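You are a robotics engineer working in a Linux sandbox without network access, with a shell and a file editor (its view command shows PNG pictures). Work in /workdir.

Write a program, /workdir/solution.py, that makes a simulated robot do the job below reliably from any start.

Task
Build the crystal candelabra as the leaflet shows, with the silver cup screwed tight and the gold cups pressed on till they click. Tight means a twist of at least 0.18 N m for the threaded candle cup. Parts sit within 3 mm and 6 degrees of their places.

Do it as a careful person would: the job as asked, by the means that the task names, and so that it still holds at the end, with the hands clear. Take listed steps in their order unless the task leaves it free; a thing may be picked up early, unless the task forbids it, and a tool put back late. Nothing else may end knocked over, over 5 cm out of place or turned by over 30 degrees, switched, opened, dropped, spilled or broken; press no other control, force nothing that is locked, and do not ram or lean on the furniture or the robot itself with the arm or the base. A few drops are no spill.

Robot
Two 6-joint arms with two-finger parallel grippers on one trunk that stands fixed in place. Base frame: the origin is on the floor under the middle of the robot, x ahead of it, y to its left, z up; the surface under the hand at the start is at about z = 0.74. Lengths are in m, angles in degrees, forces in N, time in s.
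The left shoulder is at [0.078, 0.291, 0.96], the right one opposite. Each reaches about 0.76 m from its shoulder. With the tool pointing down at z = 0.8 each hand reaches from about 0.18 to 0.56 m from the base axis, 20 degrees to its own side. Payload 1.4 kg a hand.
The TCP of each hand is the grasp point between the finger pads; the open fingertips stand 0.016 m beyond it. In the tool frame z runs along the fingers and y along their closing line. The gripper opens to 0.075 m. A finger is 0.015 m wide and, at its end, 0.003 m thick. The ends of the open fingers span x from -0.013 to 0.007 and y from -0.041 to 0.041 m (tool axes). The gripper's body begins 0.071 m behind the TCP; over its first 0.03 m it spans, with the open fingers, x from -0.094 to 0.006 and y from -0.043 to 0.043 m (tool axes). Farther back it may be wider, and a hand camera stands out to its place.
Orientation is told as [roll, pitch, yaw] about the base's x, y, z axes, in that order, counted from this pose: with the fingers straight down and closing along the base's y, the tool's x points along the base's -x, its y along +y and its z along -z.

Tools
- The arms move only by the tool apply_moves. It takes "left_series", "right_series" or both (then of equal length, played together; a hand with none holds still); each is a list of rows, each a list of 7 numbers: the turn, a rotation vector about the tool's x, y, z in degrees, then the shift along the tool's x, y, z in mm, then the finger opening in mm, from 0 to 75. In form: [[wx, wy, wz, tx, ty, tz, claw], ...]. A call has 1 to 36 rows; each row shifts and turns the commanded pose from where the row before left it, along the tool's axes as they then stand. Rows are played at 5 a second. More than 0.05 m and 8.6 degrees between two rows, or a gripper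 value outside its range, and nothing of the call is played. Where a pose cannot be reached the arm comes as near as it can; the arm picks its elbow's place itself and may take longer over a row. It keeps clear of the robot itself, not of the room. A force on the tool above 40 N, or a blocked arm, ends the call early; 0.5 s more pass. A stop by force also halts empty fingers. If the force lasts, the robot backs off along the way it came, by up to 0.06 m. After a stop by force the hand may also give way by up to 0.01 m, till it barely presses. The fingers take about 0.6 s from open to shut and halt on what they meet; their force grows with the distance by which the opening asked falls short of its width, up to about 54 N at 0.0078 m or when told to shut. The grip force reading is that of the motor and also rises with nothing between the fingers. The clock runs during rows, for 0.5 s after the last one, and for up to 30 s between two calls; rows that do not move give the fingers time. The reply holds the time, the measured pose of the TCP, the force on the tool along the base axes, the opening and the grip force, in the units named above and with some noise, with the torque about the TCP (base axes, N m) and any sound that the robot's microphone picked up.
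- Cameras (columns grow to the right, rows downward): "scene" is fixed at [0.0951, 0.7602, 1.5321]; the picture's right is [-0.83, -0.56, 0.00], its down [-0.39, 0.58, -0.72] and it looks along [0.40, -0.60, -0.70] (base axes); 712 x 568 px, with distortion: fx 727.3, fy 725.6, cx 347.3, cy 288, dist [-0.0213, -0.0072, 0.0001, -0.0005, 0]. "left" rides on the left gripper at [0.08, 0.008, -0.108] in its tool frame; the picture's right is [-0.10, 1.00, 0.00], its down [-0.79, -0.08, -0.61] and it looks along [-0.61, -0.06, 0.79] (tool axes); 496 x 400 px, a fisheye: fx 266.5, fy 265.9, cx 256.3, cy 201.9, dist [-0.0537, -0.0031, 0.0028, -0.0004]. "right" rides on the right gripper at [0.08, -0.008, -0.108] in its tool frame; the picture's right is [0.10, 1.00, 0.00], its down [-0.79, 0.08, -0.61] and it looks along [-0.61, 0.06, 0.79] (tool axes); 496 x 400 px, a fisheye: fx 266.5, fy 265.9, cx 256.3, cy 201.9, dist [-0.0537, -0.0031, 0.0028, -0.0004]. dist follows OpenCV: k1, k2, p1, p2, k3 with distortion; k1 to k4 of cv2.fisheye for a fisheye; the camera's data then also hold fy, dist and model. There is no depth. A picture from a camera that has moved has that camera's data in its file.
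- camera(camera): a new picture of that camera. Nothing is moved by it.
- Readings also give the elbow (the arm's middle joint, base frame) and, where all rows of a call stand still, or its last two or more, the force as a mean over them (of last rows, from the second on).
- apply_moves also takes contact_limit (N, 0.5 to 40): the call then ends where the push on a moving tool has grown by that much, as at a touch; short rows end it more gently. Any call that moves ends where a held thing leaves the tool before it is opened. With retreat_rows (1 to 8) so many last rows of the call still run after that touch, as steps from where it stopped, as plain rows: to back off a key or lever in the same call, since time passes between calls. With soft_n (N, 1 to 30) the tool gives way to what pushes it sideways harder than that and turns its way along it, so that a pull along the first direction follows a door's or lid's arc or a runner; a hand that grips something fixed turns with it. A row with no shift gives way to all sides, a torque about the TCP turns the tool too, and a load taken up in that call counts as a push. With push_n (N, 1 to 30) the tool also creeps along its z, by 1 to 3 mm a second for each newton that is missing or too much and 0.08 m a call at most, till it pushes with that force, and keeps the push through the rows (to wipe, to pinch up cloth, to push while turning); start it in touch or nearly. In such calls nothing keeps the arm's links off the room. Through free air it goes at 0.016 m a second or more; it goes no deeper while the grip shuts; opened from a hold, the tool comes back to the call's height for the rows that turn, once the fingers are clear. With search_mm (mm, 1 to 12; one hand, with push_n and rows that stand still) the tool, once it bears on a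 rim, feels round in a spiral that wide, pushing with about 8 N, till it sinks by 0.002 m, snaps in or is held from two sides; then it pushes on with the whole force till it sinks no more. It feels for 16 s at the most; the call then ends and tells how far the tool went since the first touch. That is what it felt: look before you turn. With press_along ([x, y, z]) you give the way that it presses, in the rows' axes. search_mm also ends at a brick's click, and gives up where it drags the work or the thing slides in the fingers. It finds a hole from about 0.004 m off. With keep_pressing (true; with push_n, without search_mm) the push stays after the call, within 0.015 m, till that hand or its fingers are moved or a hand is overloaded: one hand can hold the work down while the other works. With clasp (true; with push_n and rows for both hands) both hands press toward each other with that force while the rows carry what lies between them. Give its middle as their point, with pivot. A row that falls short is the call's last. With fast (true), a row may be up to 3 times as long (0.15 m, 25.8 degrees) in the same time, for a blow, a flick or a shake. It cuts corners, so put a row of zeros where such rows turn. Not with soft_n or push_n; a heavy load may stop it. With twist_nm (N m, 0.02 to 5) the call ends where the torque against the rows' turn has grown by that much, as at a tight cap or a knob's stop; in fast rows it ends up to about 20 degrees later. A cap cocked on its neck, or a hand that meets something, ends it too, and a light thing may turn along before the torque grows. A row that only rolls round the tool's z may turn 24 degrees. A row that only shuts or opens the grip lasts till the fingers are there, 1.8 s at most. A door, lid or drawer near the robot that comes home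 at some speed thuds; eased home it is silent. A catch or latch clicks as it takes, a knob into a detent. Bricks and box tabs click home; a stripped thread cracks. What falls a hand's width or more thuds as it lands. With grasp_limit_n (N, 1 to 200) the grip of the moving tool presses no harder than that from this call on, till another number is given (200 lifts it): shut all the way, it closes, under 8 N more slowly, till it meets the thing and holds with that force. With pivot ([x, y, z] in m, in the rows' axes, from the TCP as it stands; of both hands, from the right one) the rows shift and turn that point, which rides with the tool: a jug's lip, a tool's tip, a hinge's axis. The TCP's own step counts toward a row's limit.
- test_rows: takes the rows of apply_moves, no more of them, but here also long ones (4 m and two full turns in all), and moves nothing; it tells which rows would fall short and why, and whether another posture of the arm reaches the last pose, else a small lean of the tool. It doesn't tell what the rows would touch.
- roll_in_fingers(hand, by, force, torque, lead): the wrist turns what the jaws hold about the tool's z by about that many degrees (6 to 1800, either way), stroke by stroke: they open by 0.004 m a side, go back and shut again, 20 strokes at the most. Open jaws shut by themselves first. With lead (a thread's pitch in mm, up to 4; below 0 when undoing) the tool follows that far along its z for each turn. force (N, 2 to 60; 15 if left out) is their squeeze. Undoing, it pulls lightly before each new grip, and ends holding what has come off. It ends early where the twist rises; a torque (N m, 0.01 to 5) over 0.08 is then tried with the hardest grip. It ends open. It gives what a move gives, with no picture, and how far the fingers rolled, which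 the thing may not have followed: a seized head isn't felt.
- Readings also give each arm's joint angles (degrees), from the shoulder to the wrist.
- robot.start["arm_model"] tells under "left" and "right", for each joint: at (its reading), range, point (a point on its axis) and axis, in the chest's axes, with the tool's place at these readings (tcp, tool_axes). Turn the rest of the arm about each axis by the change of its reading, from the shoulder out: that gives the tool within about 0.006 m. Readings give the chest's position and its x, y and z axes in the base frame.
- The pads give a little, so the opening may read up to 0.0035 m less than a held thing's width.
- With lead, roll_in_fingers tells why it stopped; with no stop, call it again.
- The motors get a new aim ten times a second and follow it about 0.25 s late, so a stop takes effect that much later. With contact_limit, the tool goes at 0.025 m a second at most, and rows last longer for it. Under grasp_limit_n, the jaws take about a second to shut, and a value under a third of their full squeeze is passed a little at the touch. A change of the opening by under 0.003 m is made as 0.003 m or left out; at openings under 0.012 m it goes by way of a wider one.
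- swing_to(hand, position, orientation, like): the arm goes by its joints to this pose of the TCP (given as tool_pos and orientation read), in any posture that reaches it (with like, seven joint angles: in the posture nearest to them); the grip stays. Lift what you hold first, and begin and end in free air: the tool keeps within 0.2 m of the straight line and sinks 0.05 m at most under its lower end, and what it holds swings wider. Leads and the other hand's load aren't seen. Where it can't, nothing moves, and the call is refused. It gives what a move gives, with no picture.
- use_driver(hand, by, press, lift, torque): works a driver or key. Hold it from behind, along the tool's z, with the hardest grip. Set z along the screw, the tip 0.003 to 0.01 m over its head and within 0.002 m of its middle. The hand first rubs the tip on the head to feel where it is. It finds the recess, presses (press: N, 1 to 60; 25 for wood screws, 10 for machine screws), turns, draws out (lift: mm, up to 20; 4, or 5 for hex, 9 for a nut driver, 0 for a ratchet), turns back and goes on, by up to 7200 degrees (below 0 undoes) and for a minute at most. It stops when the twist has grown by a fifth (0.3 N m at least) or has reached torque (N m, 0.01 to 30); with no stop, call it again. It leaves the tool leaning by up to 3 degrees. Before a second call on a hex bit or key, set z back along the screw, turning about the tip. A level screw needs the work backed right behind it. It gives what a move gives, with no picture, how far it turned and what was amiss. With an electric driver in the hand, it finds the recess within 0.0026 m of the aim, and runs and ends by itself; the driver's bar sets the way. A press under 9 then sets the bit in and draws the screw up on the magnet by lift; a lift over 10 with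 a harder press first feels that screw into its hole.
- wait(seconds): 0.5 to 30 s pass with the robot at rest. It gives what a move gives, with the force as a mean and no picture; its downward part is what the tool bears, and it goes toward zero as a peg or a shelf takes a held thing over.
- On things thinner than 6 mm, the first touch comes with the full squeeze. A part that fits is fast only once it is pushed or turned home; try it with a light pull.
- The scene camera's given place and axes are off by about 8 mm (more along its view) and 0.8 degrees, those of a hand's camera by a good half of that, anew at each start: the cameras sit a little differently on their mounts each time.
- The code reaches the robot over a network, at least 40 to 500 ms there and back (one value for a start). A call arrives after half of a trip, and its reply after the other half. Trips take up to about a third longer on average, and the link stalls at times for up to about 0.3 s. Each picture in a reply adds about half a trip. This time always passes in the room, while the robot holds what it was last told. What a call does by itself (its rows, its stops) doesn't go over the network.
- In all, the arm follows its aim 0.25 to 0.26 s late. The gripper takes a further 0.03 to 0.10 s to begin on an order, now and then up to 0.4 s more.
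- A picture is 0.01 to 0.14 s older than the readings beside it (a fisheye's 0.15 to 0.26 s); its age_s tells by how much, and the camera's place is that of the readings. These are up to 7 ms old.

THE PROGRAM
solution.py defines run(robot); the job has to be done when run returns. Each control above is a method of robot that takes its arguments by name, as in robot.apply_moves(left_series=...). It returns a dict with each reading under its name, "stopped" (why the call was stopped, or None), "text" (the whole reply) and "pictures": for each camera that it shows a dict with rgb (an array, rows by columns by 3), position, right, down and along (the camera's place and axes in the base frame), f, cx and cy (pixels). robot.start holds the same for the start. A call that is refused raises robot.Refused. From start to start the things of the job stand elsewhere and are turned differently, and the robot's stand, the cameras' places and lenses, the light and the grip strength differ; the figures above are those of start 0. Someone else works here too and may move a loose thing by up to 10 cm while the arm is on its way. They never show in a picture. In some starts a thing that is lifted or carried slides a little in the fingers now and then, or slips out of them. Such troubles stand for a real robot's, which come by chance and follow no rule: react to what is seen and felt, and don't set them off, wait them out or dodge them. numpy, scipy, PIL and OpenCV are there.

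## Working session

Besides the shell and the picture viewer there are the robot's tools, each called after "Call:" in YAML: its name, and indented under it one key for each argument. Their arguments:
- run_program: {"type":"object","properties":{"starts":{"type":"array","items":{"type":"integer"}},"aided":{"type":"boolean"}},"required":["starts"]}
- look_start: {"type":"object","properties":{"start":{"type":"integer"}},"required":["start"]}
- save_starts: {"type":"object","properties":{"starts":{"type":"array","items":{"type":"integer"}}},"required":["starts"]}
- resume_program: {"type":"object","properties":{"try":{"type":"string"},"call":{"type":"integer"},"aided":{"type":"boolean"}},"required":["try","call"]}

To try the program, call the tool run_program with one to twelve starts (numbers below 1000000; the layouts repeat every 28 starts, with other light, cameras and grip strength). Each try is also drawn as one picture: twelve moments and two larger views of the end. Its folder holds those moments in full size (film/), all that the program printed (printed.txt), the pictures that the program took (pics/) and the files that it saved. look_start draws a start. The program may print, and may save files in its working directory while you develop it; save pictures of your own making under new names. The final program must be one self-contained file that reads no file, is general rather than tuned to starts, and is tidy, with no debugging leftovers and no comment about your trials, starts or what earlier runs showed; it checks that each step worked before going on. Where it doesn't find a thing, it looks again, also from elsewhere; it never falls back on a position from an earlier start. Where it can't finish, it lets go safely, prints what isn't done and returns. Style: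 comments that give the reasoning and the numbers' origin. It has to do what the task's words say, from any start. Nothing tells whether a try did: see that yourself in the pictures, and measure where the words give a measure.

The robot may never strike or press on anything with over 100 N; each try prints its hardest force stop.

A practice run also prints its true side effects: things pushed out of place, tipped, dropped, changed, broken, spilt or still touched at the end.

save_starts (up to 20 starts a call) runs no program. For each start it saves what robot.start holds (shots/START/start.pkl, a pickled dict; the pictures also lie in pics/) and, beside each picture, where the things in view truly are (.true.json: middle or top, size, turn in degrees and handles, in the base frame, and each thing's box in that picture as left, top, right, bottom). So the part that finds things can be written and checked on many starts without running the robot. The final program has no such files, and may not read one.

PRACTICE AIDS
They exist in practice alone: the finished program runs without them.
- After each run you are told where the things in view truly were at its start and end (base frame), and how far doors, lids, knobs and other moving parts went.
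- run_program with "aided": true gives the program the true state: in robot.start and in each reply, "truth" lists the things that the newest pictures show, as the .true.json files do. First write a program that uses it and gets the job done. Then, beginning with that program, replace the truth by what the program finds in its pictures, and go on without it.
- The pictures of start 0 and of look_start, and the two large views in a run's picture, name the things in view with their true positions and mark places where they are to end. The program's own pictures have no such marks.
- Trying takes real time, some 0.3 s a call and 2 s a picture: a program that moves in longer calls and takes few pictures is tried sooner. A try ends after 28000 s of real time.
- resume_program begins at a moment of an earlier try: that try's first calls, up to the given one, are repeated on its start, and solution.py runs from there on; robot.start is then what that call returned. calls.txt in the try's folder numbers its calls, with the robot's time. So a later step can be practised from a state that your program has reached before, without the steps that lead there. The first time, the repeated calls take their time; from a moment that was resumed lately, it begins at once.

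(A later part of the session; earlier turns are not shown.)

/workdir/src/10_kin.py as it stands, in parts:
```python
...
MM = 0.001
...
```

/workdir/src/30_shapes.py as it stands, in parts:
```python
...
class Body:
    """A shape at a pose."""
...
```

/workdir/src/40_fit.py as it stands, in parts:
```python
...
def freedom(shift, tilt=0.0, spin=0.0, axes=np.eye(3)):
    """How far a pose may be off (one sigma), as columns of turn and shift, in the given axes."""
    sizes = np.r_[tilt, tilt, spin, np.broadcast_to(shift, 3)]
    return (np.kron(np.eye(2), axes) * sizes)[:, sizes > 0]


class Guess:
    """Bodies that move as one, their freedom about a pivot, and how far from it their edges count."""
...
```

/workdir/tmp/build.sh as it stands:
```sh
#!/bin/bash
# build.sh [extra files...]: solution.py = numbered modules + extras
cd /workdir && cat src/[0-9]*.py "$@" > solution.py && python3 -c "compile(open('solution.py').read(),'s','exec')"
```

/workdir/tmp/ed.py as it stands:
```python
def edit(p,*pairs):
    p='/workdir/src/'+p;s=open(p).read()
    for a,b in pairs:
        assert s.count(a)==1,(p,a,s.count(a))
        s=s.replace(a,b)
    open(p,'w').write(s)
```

```bash
cd /workdir; cat src/00_head.py src/10_kin.py; sed -n 110,150p src/40_fit.py
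```

```text
"""Builds the crystal candelabra of the leaflet with both arms and their hand cameras.

1. Both hands photograph the table. The points that the pictures share calibrate the arms, whose readings are
   some degrees off, and the parts are found by fitting their known shapes to the pictures' edges.
2. The foot is stood on a site where both hands can work on it.
3. Each part is taken, passed to the other hand if only that can seat it, lined up over its seat under the eyes
   of both cameras, lowered, and looked at again once it is let go. The silver cup is screwed down until the
   twist is reached, and each gold cup is pressed until its click is heard.
4. A step that fails is begun anew, after a search for whatever has slipped or has been moved.

The classes build on each other: Rig (arms and known things), Surveyor, Handler, Fitter, Builder.
"""
import collections
import functools
import math

import cv2
import numpy as np
from scipy import ndimage
from scipy.sparse.csgraph import dijkstra
from scipy.spatial import ConvexHull, cKDTree
from scipy.spatial.distance import cdist
from scipy.spatial.transform import Rotation
# ======================================================================================
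# Small helpers. Lengths are metres and angles radians unless a name says otherwise.
# ======================================================================================

MM = 0.001
DEG = math.pi / 180
TABLE = 0.74
UP = np.array([0.0, 0.0, 1.0])
HANDS = ("left", "right")
SIDE = {"left": 1.0, "right": -1.0}
OTHER = {"left": "right", "right": "left"}


class Trouble(Exception):
    """A step did not work out; the caller may look again and retry."""


class Surprise(Trouble):
    """A thing is not where it was thought to be; the way that was tried is not at fault."""


class Slip(Surprise):
    """A part has left the fingers."""


class Blocked(Trouble):
    """An arm has met something on its way."""


class NoWay(Trouble):
    """An arm cannot get to a posture; nothing has moved."""


def norm(v):
    return np.linalg.norm(v, axis=-1)


def unit(v):
    return v / np.maximum(norm(v), 1e-12)[..., None]


def grid(*axes):
    return np.stack(np.meshgrid(*axes, indexing="ij"), -1)


def flat(angle):
    """The level unit vector with this heading."""
    return np.stack([np.cos(angle), np.sin(angle), np.zeros_like(angle)], -1)


def about(axis, angle):
    """Rotation matrices about the coordinate axis 0, 1 or 2."""
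    c, s = np.cos(angle), np.sin(angle)
    i, j = (axis + 1) % 3, (axis + 2) % 3
    R = np.zeros(np.shape(angle) + (3, 3))
    R[..., axis, axis] = 1
    R[..., i, i], R[..., i, j], R[..., j, i], R[..., j, j] = c, -s, s, c
    return R


def turn(rotvec):
    return Rotation.from_rotvec(rotvec).as_matrix()


def rotvec(R):
    return Rotation.from_matrix(R).as_rotvec()


def skew(v):
    """The matrix of the cross product with v."""
    return np.cross(np.eye(3), v[..., None, :])


def swing(a, b):
    """The smallest rotation that takes the unit vector a to b."""
    axis = np.cross(a, b)
    return turn(unit(axis) * math.atan2(norm(axis), a @ b))


def attitude(heading, lean, bank=0.0):
    """Tool axes: fingers leaning from straight down toward a heading, banked about them."""
    return about(2, heading) @ about(1, math.pi - np.asarray(lean)) @ about(2, bank)


def apply(R, v):
    return (R @ np.asarray(v, float)[..., None])[..., 0]


class Pose:
    """One rigid placement or a stack of them: axes R (as columns) and origin p."""

    def __init__(self, R, p):
        self.R, self.p = np.asarray(R, float), np.asarray(p, float)

    def __matmul__(self, other):
        if isinstance(other, Pose):
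            return Pose(self.R @ other.R, self.p + apply(self.R, other.p))
        return self.p + (np.asarray(other) @ self.R.T if self.R.ndim == 2 else apply(self.R, other))

    def __getitem__(self, index):
        count = np.broadcast_shapes(self.R.shape[:-2], self.p.shape[:-1])
        return Pose(np.broadcast_to(self.R, count + (3, 3))[index], np.broadcast_to(self.p, count + (3,))[index])

    @staticmethod
    def stack(poses):
        return Pose([pose.R for pose in poses], [pose.p for pose in poses])

    def inv(self):
        back = self.R.swapaxes(-1, -2)
        return Pose(back, -apply(back, self.p))

    def local(self, points):
        """The points in this pose's own frame."""
        return (points - self.p) @ self.R if self.R.ndim == 2 else apply(self.R.swapaxes(-1, -2), points - self.p)

    def shifted(self, shift):
        return Pose(self.R, self.p + shift)

    def turned(self, R, pivot):
        return Pose(R @ self.R, pivot + apply(R, self.p - pivot))

    def minus(self, other):
        """The turn and the shift (base axes) that lead from the other pose to this one."""
        return np.r_[rotvec(self.R @ other.R.T), self.p - other.p]

    def plus(self, move):
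        return Pose(turn(move[..., :3]) @ self.R, self.p + move[..., 3:])

    @property
    def axis(self):
        return self.R[..., 2]


def spun(angles):
    """Turns about a thing's own axis."""
    return Pose(about(2, angles), np.zeros(3))


def placed(place):
    return Pose(np.eye(3), place)


# ======================================================================================
# The arms. The link lengths are those of robot.start["arm_model"], turned back to the
# posture with the upper arm upright and the forearm and fingers pointing ahead; the six
# angles here count from that posture, with the same signs for both arms.
# ======================================================================================

LINKS = np.array([[0, 0, 0], [0.02, 0, 0], [0, 0, 0.264], [0.245, 0, 0.06], [0.074, 0, 0], [0, 0, 0]])
JOINT_AXES = (2, 1, 1, 1, 2, 0)
TOOL_AXES = np.array([[0.0, 0, 1], [0, 1, 0], [-1, 0, 0]])
WRIST = np.array([-0.044, 0, -0.1663])  # where the last two joint axes cross, in the tool frame
# The joints' ranges as the controller keeps them: 2 degrees inside the stated ones.
LOWEST = np.array([-148, -88, -88, -88, -88, -118]) * DEG
HIGHEST = np.array([148, 118, 85, 88, 88, 118]) * DEG
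# The controller keeps the readings within that range; the joints' own stops go by the true angles, which are
# known to about this much.
DOUBT = 2 * DEG
# From here on the elbow is within 2 mm of full stretch, where the force reading runs wild.
STRETCHED = -66 * DEG
# How stiffly the joints follow their command (N m per rad), from their lag under a known weight.
STIFFNESS = np.array([400, 400, 450, 14, 12, 10])
NO_LOAD = np.zeros(6)  # a load is a force on the hand (base axes) and the point where it acts (tool frame)
# Rough mass (kg) and its middle for the links from the upper arm on. They only shape the sag,
# whose size the calibration finds.
LINK_MASSES = ((1.5, (0, 0, 0.13)), (1.0, (0.125, 0, 0.05)), (0.45, (0.055, 0, 0.04)),
               (0.4, (0.035, 0, 0)), (0.65, (0.065, 0, 0)))


def stated_base(hand):
    """The arm's first axis, at the height of its shoulder."""
    return Pose(np.eye(3), [0.06, 0.3 * SIDE[hand], 0.96])


def from_shoulder(points):
    """The level distance of points from the nearer arm's first axis."""
    x, y, _ = stated_base("left").p
    return np.hypot(points[..., 0] - x, np.abs(points[..., 1]) - y)


def link_frames(base, q):
    """Origins (..., 6, 3) and axes (..., 6, 3, 3) of the links at joint angles q (..., 6)."""
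    R, p = base.R, base.p + np.zeros(q.shape[:-1] + (3,))
    origins, axes = [], []
    for k in range(6):
        p = p + R @ LINKS[k]
        R = R @ about(JOINT_AXES[k], q[..., k])
        origins.append(p)
        axes.append(R)
    return np.stack(origins, -2), np.stack(axes, -3)


def forward(base, q):
    """The tool's pose at joint angles q."""
    origins, axes = link_frames(base, q)
    R = axes[..., 5, :, :] @ TOOL_AXES
    return Pose(R, origins[..., 5, :] - R @ WRIST)


def inverse(base, tool):
    """Joint angles (elbow up) for one or many tool poses; NaN where out of reach."""
    w = base.local(tool.p + tool.R @ WRIST)
    yaw = np.arctan2(w[..., 1], w[..., 0])
    L = about(2, -yaw) @ base.R.T @ tool.R @ TOOL_AXES.T
    pitch = np.arctan2(-L[..., 2, 0], L[..., 0, 0])
    x = np.hypot(w[..., 0], w[..., 1]) - LINKS[1, 0] - LINKS[4, 0] * np.cos(pitch)
    z = w[..., 2] + LINKS[4, 0] * np.sin(pitch)
    upper, fore, far = LINKS[2, 2], norm(LINKS[3]), np.hypot(x, z)
    with np.errstate(invalid="ignore"):
        lift = np.arctan2(x, z) - np.arccos((upper**2 + far**2 - fore**2) / (2 * upper * far))
        elbow = math.pi - np.arccos((upper**2 + fore**2 - far**2) / (2 * upper * fore))
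    elbow = elbow - math.atan2(LINKS[3, 0], LINKS[3, 2])
    return np.stack([yaw, lift, elbow, pitch - lift - elbow, np.arcsin(np.clip(L[..., 1, 0], -1, 1)),
                     np.arctan2(-L[..., 1, 2], L[..., 1, 1])], -1)


def joint_axes(axes):
    return np.stack([axes[..., k, :, JOINT_AXES[k]] for k in range(6)], -2)


def gravity_torque(base, q):
    origins, axes = link_frames(base, q)
    along, torque = joint_axes(axes), np.zeros(q.shape)
    for k, (mass, middle) in enumerate(LINK_MASSES, 1):
        lever = (origins[..., k, :] + axes[..., k, :, :] @ middle)[..., None, :] - origins[..., :k + 1, :]
        torque[..., :k + 1] += (along[..., :k + 1, :] * np.cross(lever, -9.81 * mass * UP)).sum(-1)
    return torque


def load_torque(base, q, load):
    origins, axes = link_frames(base, q)
    lever = (forward(base, q) @ load[3:])[..., None, :] - origins
    return (joint_axes(axes) * np.cross(lever, load[:3])).sum(-1)


def camera_mount(hand):
    """The camera's stated place in the tool frame (axes: right, down, along)."""
    s = SIDE[hand]
    along, right = unit(np.array([-0.609, -0.0597 * s, 0.791])), np.array([-0.0975 * s, 0.9952, 0])
    down = unit(np.cross(along, right))
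    return Pose(np.stack([np.cross(down, along), down, along], 1), [0.08, 0.008 * s, -0.108])


class ArmModel:
    """Where an arm truly is for its readings.

    The joints read with an offset and give under the arm's weight, the camera sits off its mount
    and the arm off its stand. `errors` holds 6 offsets, 6 sags (rad per N m), the mount's turn
    and shift, and the stand's turn and shift.
    """

    # Their usual values and their scatter: the task gives 2 to 6 degrees at the fingertips, nearly all of it from
    # the three soft wrist joints, and some 5 mm and half a degree for a camera.
    USUAL = np.r_[np.zeros(6), np.array([0, 0.035, 0.04, 0.3, 0.8, 0]) * DEG, np.zeros(6),
                  0, -1.15 * DEG, 0, 4 * MM, 0, -5.5 * MM]
    SCATTER = np.r_[np.array([0.5, 0.5, 0.5, 2, 2, 3]) * DEG, np.array([1e-3, 0.01, 0.01, 0.05, 0.2, 1e-3]) * DEG,
                    [0.3 * DEG] * 3, 6 * MM, 2.5 * MM, 6 * MM, [0.3 * DEG] * 3, [5 * MM] * 3]

    def __init__(self, hand):
        self.hand, self.stated = hand, stated_base(hand)
        self.set(self.USUAL.copy())

    def set(self, errors):
        mount = camera_mount(self.hand)
        self.errors = errors
        self.mount = Pose(turn(errors[12:15]) @ mount.R, mount.p + errors[15:18])
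        self.base = Pose(turn(errors[18:21]), self.stated.p + errors[21:24])

    def torque(self, q, load):
        return gravity_torque(self.base, q) + load_torque(self.base, q, load)

    def true_joints(self, read, torque):
        return read + self.errors[:6] + self.errors[6:12] * torque

    def read_joints(self, true, load):
        read = true - self.errors[:6]
        return read - self.errors[6:12] * self.torque(read, load)

    def camera(self, read, torque):
        return forward(self.base, self.true_joints(read, torque)) @ self.mount

    def camera_slopes(self, read, torque):
        """How the camera turns and shifts (6 rows, base axes) with each of the errors."""
        origins, axes = link_frames(self.base, self.true_joints(read, torque))
        along, tool, eye = joint_axes(axes), axes[5] @ TOOL_AXES, self.camera(read, torque).p
        joints = np.c_[along, np.cross(along, eye - origins)].T
        zero, one = np.zeros((3, 3)), np.eye(3)
        return np.c_[joints, joints * torque, np.r_[tool, zero], np.r_[zero, tool],
                     np.r_[one, -skew(eye - self.base.p)], np.r_[zero, one]]

    def slack(self, q):
        """How far the true angles q are from the nearest joint stop; negative when out of reach."""
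        read, true = (np.minimum(angles - LOWEST, HIGHEST - angles).min(-1) for angles in (q - self.errors[:6], q))
        # Near full stretch a millimetre takes twice as much of the elbow's angle as elsewhere, or more.
        return np.nan_to_num(np.minimum.reduce([read, true - DOUBT, (q[..., 2] - STRETCHED) / 2]), nan=-1.0)



    def merits(states, blur):
        moves = (states - guess.state) @ guess.free.T
        R, total = turn(moves[:, :3]).transpose(0, 2, 1), -2 * (states**2).sum(1)
        for picture, (points, tangents, weights) in zip(pictures, views):
            every = len(points) // 100 + 1  # a hundred points a picture are enough here
            moved = centre + moves[:, None, 3:] + (points[::every] - centre) @ R
            pixels, normals = edge_normals(picture, moved, tangents[::every] @ R)
            total += picture.edges.agreement(pixels, normals, blur) @ weights[::every] * every
        return total

    size = len(guess.state)
    states = np.r_[[guess.state], random.normal(0, 1.1, (count, size))]
    best = states[np.argsort(-merits(states, blur))[:8]]
    states = (best + random.normal(0, min(0.4, 1.5 * count ** (-1 / size)), (count // 16, 8, size))).reshape(-1, size)
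    states = np.r_[best, states]
    total = merits(states, min(blur, 1.0))
    guess.set(states[np.argmax(total)])
    return total.max()


def displacement(bodies, picture, others):
    """By how much one picture shows these bodies off their places, if it clearly does (7 % more merit)."""
    axes = swing(UP, unit(bodies[0].middle - picture.camera.p))
    near, far = (Guess([Body(body.shape, body.pose) for body in bodies], freedom(np.array([1, 1, 0.5]) * size, axes=axes))
                 for size in (0.4 * MM, 3 * MM))
    here, there = (search(guess, [picture], others, 600, 1.5) for guess in (near, far))
    return (far.centre - far.pivot) * (there > 1.07 * here + 20)


def fit(guesses, pictures, others=(), reach=4.0, play=1.0):
    """Draw the guesses onto the pictures' edges, from up to `reach` pixels away.

    Each camera may be off a little too, alike for all guesses, so their places relative to each
    other come out better than their own. Sets each guess's score (0 to 1) and pixels of edge seen.
    """
    ends = np.cumsum([0] + [len(g.state) for g in guesses] + [6] * len(pictures))
    blocks = [slice(a, b) for a, b in zip(ends, ends[1:])]
    cameras = blocks[len(guesses):]
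    loose, nudges = np.r_[[0.1 * DEG] * 3, [0.3 * MM] * 3] * play, np.zeros((len(pictures), 6))
    tolerances = np.r_[np.geomspace(reach / 2, 0.6, 5), 0.6]
```

```bash
cd /workdir/tmp; cat > p2.py <<'E'
from ed import edit
edit('40_fit.py',
("""    near, far = (Guess([Body(body.shape, body.pose) for body in bodies], freedom(np.array([1, 1, 0.5]) * size, axes=axes))
                 for size in (0.4 * MM, 3 * MM))
""","""    near, far = (Guess([Body(body.shape, body.pose) for body in bodies], freedom([size, size, size / 2], axes=axes))
                 for size in (0.4 * MM, 3 * MM))
"""))
edit('10_kin.py',
("# The joints' ranges as the controller keeps them: 2 degrees inside the stated ones.\n","# The joints' ranges from robot.start[\"arm_model\"], counted from that posture.\n"))
E
cat ed.py; python3 p2.py; grep -n "def freedom" -A14 ../src/40_fit.py; cd ..; tmp/build.sh src/x_dev.py; awk 'length>120{print FILENAME": "FNR}' src/[0-9]*.py; df -h /workdir | tail -1; du -sh runs
```

```text
def edit(p,*pairs):
    p='/workdir/src/'+p;s=open(p).read()
    for a,b in pairs:
        assert s.count(a)==1,(p,a,s.count(a))
        s=s.replace(a,b)
    open(p,'w').write(s)
54:def freedom(shift, tilt=0.0, spin=0.0, axes=np.eye(3)):
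55-    """How far a pose may be off (one sigma), as columns of turn and shift, in the given axes."""
56-    sizes = np.r_[tilt, tilt, spin, np.broadcast_to(shift, 3)]
57-    return (np.kron(np.eye(2), axes) * sizes)[:, sizes > 0]
58-
59-
60-class Guess:
61-    """Bodies that move as one, their freedom about a pivot, and how far from it their edges count."""
62-
63-    def __init__(self, bodies, free, pivot=None, within=np.inf):
64-        self.bodies, self.free, self.within = bodies, free, within
65-        self.pivot = bodies[0].middle if pivot is None else pivot
66-        self.start, self.state = [body.pose for body in bodies], np.zeros(free.shape[1])
67-        self.score = self.seen = 0.0
68-
/dev/vda        252G   13G   69G  16% /
11G	runs
```

```bash
cd /workdir; cat src/50_motion.py
```

```text
# ======================================================================================
# Keeping clear of things, and moving an arm
# ======================================================================================

JOINT_LEVERS = np.array([0.5, 0.5, 0.45, 0.25, 0.2, 0.14])  # about how far the hand is from each axis
WIDE_OPEN = 75 * MM
SHORT_OF_REACH = "held back by its reach"


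class Obstacles:
    """Surface dots to keep clear of, sorted into cells so that most can be ruled out at once."""

    def __init__(self, dots):
        dots = np.concatenate([[(0, 0, -1.0)], *dots])
        cells, index, self.counts = np.unique(np.floor(dots / (16 * MM)) @ [1, 1e3, 1e6],
                                              return_inverse=True, return_counts=True)
        self.dots, self.firsts = dots[np.argsort(index)], np.cumsum(self.counts) - self.counts
        low, high = np.minimum.reduceat(self.dots, self.firsts), np.maximum.reduceat(self.dots, self.firsts)
        self.centres, self.radii = (low + high) / 2, norm(high - low) / 2

    def gap(self, body, within):
        """The body's distance from the dots at each of its poses, told only up to `within`."""
        poses = body.pose[...]
        gaps, middles, reach = np.full(len(poses.p), within), poses @ body.shape.middle, body.shape.radius + within
        beyond = np.maximum(middles.min(0, initial=9) - self.centres, self.centres - middles.max(0, initial=-9)).max(1)
        cells = np.nonzero(beyond < self.radii + reach)[0]
        pose, cell = np.nonzero(cdist(middles, self.centres[cells]) < self.radii[cells] + reach)
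        cell = cells[cell]
        rough = body.shape.distance(poses[pose].local(self.centres[cell]))
        np.minimum.at(gaps, pose, rough + self.radii[cell])
        near = (rough - self.radii[cell] < gaps[pose]) & (gaps[pose] > 0)
        pose, cell = pose[near], cell[near]
        counts = self.counts[cell]
        dot = np.repeat(self.firsts[cell] - np.cumsum(counts) + counts, counts) + np.arange(counts.sum())
        pose = np.repeat(pose, counts)
        np.minimum.at(gaps, pose, body.shape.distance(poses[pose].local(self.dots[dot])))
        return gaps


def height(body):
    """How far the body's lowest point is above the table."""
    return body.pose.p[..., 2] + (body.pose.R[..., 2, :] @ body.shape.hull.T).min(-1) - TABLE


def off_trunk(body):
    """How far a body is from where the controller would hold it off the robot itself.

    It keeps about 0.025 m from a bench (x up to 0.153, z up to 0.855), from the arms' stands on that
    (0.054 m round each first axis, z up to 1.005) and from the mast between them (0.03 m round x = -0.05).
    """
    corners = body.pose.p[..., None, :] + body.shape.corners @ body.pose.R.swapaxes(-1, -2)
    x, y, z = np.moveaxis(corners, -1, 0)
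    bench = np.hypot(np.maximum(x - 0.153, 0), np.maximum(z - 0.855, 0))
    stand = np.hypot(np.maximum(from_shoulder(corners) - 0.054, 0), np.maximum(z - 1.005, 0))
    return np.minimum.reduce([bench, stand, np.hypot(x + 0.05, y) - 0.03]).min(-1) - 0.022


def ways_out(tool):
    """Directions in which an open hand may leave what stands between its fingers."""
    level = unit(tool.axis * [1, 1, 0] - 0.01 * tool.R[:, 0])
    return unit(np.array([-tool.axis, UP - tool.axis, UP, -level, 0.3 * UP - level]))


def joint_line(a, b, step):
    """Postures from a (left out) to b, so that no part of the arm moves much more than a step between two."""
    count = max(1, math.ceil(norm((b - a) * JOINT_LEVERS) / step))
    return a + (b - a) * (np.arange(1, count + 1) / count)[:, None]


class Arm:
    """One arm in true coordinates, with the part that it holds."""

    def __init__(self, rig, hand):
        self.rig, self.hand, self.model = rig, hand, ArmModel(hand)
        self.aim, self.claw = self.read, WIDE_OPEN
        # The part in the fingers, its pose in the tool frame, the grip that was meant, and the gap that it gave.
        self.held = self.in_hand = self.grip = self.width = None
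        self.load = NO_LOAD  # what the command makes up for
        self.shunned = np.zeros((0, 6))  # postures in which the present step has failed
        self.nudge = np.zeros(6)  # the turn and shift by which its camera is known to be off, until it moves

    @property
    def other(self):
        return self.rig.arms[OTHER[self.hand]]

    def reading(self, name):
        return np.asarray(self.rig.reading[f"{self.hand}_{name}"], float)

    @property
    def read(self):
        """The tool's pose as the motors tell it."""
        roll, pitch, yaw = self.reading("orientation") * DEG
        return Pose(about(2, yaw) @ about(1, pitch) @ about(0, roll) @ np.diag([-1.0, 1, -1]), self.reading("tool_pos"))

    @property
    def q(self):
        """The true joint angles."""
        read = inverse(self.model.stated, self.read)
        return self.model.true_joints(read, self.model.torque(read, self.load))

    @property
    def tool(self):
        return forward(self.model.base, self.q)

    @property
    def gap(self):
        return float(self.reading("finger_gap"))

    def joints(self, tool):
        return inverse(self.model.base, tool)

    def bodies(self, q=None, gap=None, cargo=None):
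        """Fingers, palm, camera, links and any cargo (a body in the tool frame), now or at the given postures."""
        q = self.q if q is None else q
        origins, axes = link_frames(self.model.base, q)
        links = [Body(shape, Pose(axes[..., k, :, :], origins[..., k, :])) for k, shape in LINK_SHAPES.items()]
        gap = gap if gap is not None else self.gap if self.held else self.claw
        tool = forward(self.model.base, q)
        return gripper(self.hand, tool, gap) + links + ([Body(cargo.shape, tool @ cargo.pose)] if cargo else [])

    def clearance(self, q, obstacles, gap=None, cargo=None, within=0.03, table=True):
        """For each posture, how far the arm and its cargo are from table, trunk and obstacles."""
        bodies = self.bodies(q, gap, cargo)
        clear = np.minimum.reduce([height(body) for body in bodies if table] + [np.full(len(q), within)]
                                  + [off_trunk(body) for body in bodies[:4] + bodies[6:]])
        for body in bodies:
            live = np.nonzero(clear > 0)[0]
            clear[live] = np.minimum(clear[live], obstacles.gap(Body(body.shape, body.pose[live]), within))
        return clear

    @property
    def cargo(self):
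        return self.held and Body(self.held.shape, self.in_hand)

    def has_room(self, q, obstacles, margin):
        """Whether the arm can take all of these postures, and keeps a margin from things in them."""
        q = q.reshape(-1, 6)
        return self.model.slack(q).min() > 1 * DEG and self.clearance(q, obstacles, cargo=self.cargo).min() > margin

    def route(self, goal, obstacles, margin=18 * MM):
        """A free way to a posture: straight if it can be, else over a roadmap whose legs are checked on demand."""
        if self.model.slack(goal) < -0.5 * DEG:
            raise NoWay(f"out of reach of the {self.hand} arm")
        ends = np.array([self.q, goal])
        room = self.clearance(ends, obstacles, cargo=self.cargo)
        room -= 0.3 * np.abs(room)

        def free(q):
            # Near an end that is itself close to something, the margin is only built up gradually.
            need = (room + cdist(q * JOINT_LEVERS, ends * JOINT_LEVERS) ** 2 / 1.5).min(1)
            return self.clearance(q, obstacles, cargo=self.cargo, within=margin) >= np.minimum(need, margin)

        nodes, random = ends, np.random.default_rng(0)
        blocked, known = {}, set()
        for spread in (0, 0.15, 0.3, 0.6):
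            if spread:  # more postures, scattered round the straight way and rather above it
                more = ends[0] + (ends[1] - ends[0]) * random.uniform(-0.1, 1.1, (150, 1)).clip(0, 1)
                more += random.normal(0, spread, more.shape) - np.array([0, 1, 0.5, -1, 0, 0]) * spread
                # The way out of a tight place is mostly straight back or up.
                for tool in (forward(self.model.base, end) for end in ends if len(nodes) == 2):
                    out = ways_out(tool)[:, None] * np.array([0.03, 0.06, 0.11])[:, None]
                    more = np.r_[self.joints(tool.shifted(np.r_[out.reshape(-1, 3), out[:, 2] + 0.1 * UP])), more]
                more = more[self.model.slack(more) > 1 * DEG]
                nodes = np.r_[nodes, more[free(more)][:80]]
            cost, hands = cdist(nodes * JOINT_LEVERS, nodes * JOINT_LEVERS) + 0.05, forward(self.model.base, nodes).p
            legs, news = hands - hands[:, None], list(blocked.items())
            for _ in range(80):
                # Legs that take the hand past a place where another leg was blocked are tried later.
                for (i, k), place in news:
                    share = np.clip((legs * (place - hands)[:, None]).sum(2) / (norm(legs) ** 2 + 1e-9), 0, 1)
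                    cost += 0.08 * np.exp(-(norm((hands - place)[:, None] + share[..., None] * legs) / 0.04) ** 2)
                    cost[i, k] = cost[k, i] = np.inf
                before, path = dijkstra(cost, indices=1, return_predecessors=True)[1], [0]
                if before[0] < 0:
                    break
                while path[-1] != 1:
                    path.append(before[path[-1]])
                for leg in zip(path, path[1:]):
                    if leg not in known:
                        line = joint_line(nodes[leg[0]], nodes[leg[1]], 12 * MM)
                        if len(hits := line[~free(line)]):
                            news = [(leg, forward(self.model.base, hits[len(hits) // 2]).p)]
                            blocked.update(news)
                            break
                    known.add(leg)
                else:
                    return nodes[path]
        if margin > 5 * MM:  # the calibrated arm is good to some 3 mm
            return self.route(goal, obstacles, 0.45 * margin)
        raise NoWay(f"no free way for the {self.hand} arm")

    def rows(self, aims):
        """Rows that take the commanded pose through these poses."""
        claw = float(np.clip(self.claw, 0, WIDE_OPEN) / MM)
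        return [[*np.r_[rotvec(last.R.T @ aim.R) / DEG, last.local(aim.p) / MM].tolist(), claw]
                for last, aim in zip([self.aim] + aims, aims)]

    def play(self, aims, **options):
        """Command these poses in turn; returns why the move ended early, if it did."""
        steps, self.nudge = [], np.zeros(6)
        for last, aim in zip([self.aim] + aims, aims):
            move = aim.minus(last)
            count = 1 + int(max(norm(move[:3]) / (8.5 * DEG), norm(move[3:]) / (49 * MM)))  # the most for one row
            steps += [last.plus(move * k / count) for k in range(1, count)] + [aim]
        for some in (steps[first:first + 36] for first in range(0, len(steps), 36)):  # a call takes 36 rows
            stopped = self.rig.call("apply_moves", **{f"{self.hand}_series": self.rows(some)}, **options)
            text = self.rig.reading["text"]
            stopped = stopped or (SHORT_OF_REACH if "out of reach" in text else None)
            self.aim = self.command(self.q, self.load) if stopped else some[-1]
            if stopped and self.held:
                self.rig.call("wait", seconds=1)  # if the part is gone, the fingers shut meanwhile
            self.rig.check_hands()
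            if stopped or "leant on" in text:
                return stopped or "leaning on something"
        return None

    def command(self, q, load):
        """What to ask of the soft joints so that they come to rest at q under this load."""
        lead = load_torque(self.model.base, q, load) / STIFFNESS
        return forward(self.model.stated, self.model.read_joints(q, load) - lead)

    @property
    def lag(self):
        """How far the tool trails its command for other reasons than its load: friction, or a touch."""
        return self.aim.minus(self.command(self.q, self.load))

    def follow(self, nodes):
        """Travel through these postures, at some two thirds of what a row may do."""
        # The commanded pose is only known by adding up rows; on average it has no lag.
        self.aim = self.aim.plus(-0.3 * self.lag)
        legs = [joint_line(a, b, 2 * MM) for a, b in zip(nodes, nodes[1:])]
        corners = np.cumsum([len(leg) for leg in legs]) - 1
        dense, aims, last = self.command(np.concatenate(legs), self.load), [], self.aim
        for k in range(corners[-1] + 1):
            move = dense[k].minus(last)
            if k in corners or norm(move[:3]) > 7 * DEG or norm(move[3:]) > 35 * MM:
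                aims.append(last := dense[k])
        if stopped := self.play(aims + [last]):
            raise Blocked(f"the {self.hand} arm was {stopped}")

    def line(self, start, goal, step=10 * MM):
        """Postures on the straight line from one tool pose (left out) to another."""
        move = goal.minus(start)
        count = max(1, math.ceil(norm(move[3:]) / step), math.ceil(norm(move[:3]) / (5 * DEG)))
        return self.joints(start.plus(move * (np.arange(1, count + 1) / count)[:, None]))

    def glide(self, goal, step=10 * MM, load=None):
        """Move the tool straight to a pose, keeping its present lag; a new load is taken up first."""
        lag, load, aims = self.lag, self.load if load is None else load, []
        ramp = int(norm(load[:3] - self.load[:3]) / 3)  # 3 N a row
        for k in range(ramp):
            force = self.load[:3] + (load[:3] - self.load[:3]) * (k + 1) / (ramp + 1)
            aims.append(self.command(self.q, np.r_[force, load[3:]]).plus(lag))
        q = self.line(self.tool, goal, step)
        if self.model.slack(q).min() < -1 * DEG:
            raise Trouble(f"out of reach of the {self.hand} arm")
        line, self.load = self.command(q, load).plus(lag), load
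        if (stopped := self.play(aims + [line[k] for k in [*range(len(q)), -1]])) not in (None, SHORT_OF_REACH):
            raise Blocked(f"the {self.hand} arm was {stopped}")

    def come_to(self, goal, step, within, tries):
        """Move the tool straight to a pose, and work off what friction leaves of that, which is 3 mm at most."""
        for _ in range(tries):
            self.glide(goal, step)
            if (short := norm(goal.p - self.tool.p)) > 6 * MM:
                raise Blocked(f"the {self.hand} hand is held back by {short / MM:.0f} mm")
            if short < within:
                break

    def approach(self, goal, way, step=10 * MM):
        """Bring the open hand onto a thing from this offset, with a halt halfway; if it meets anything it goes back."""
        start = self.tool
        try:
            self.come_to(goal.shifted(way / 2), step, 0, 1)
            self.come_to(goal, step, 1.2 * MM, 4)
        except Blocked:
            self.relax()
            self.glide(start)
            raise

    def weight(self, share=1.0):
        """The load of the part in the fingers."""
        weight, middle = WEIGHTS[self.held.shape]
        return np.r_[-UP * weight * share, self.in_hand @ (UP * middle * MM)]

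    def relax(self):
        """Stop pressing on whatever the hand touches."""
        self.play([self.command(self.q, self.load)])

    def set_claw(self, opening, **options):
        self.claw = opening
        return self.play([self.aim], **options)
```

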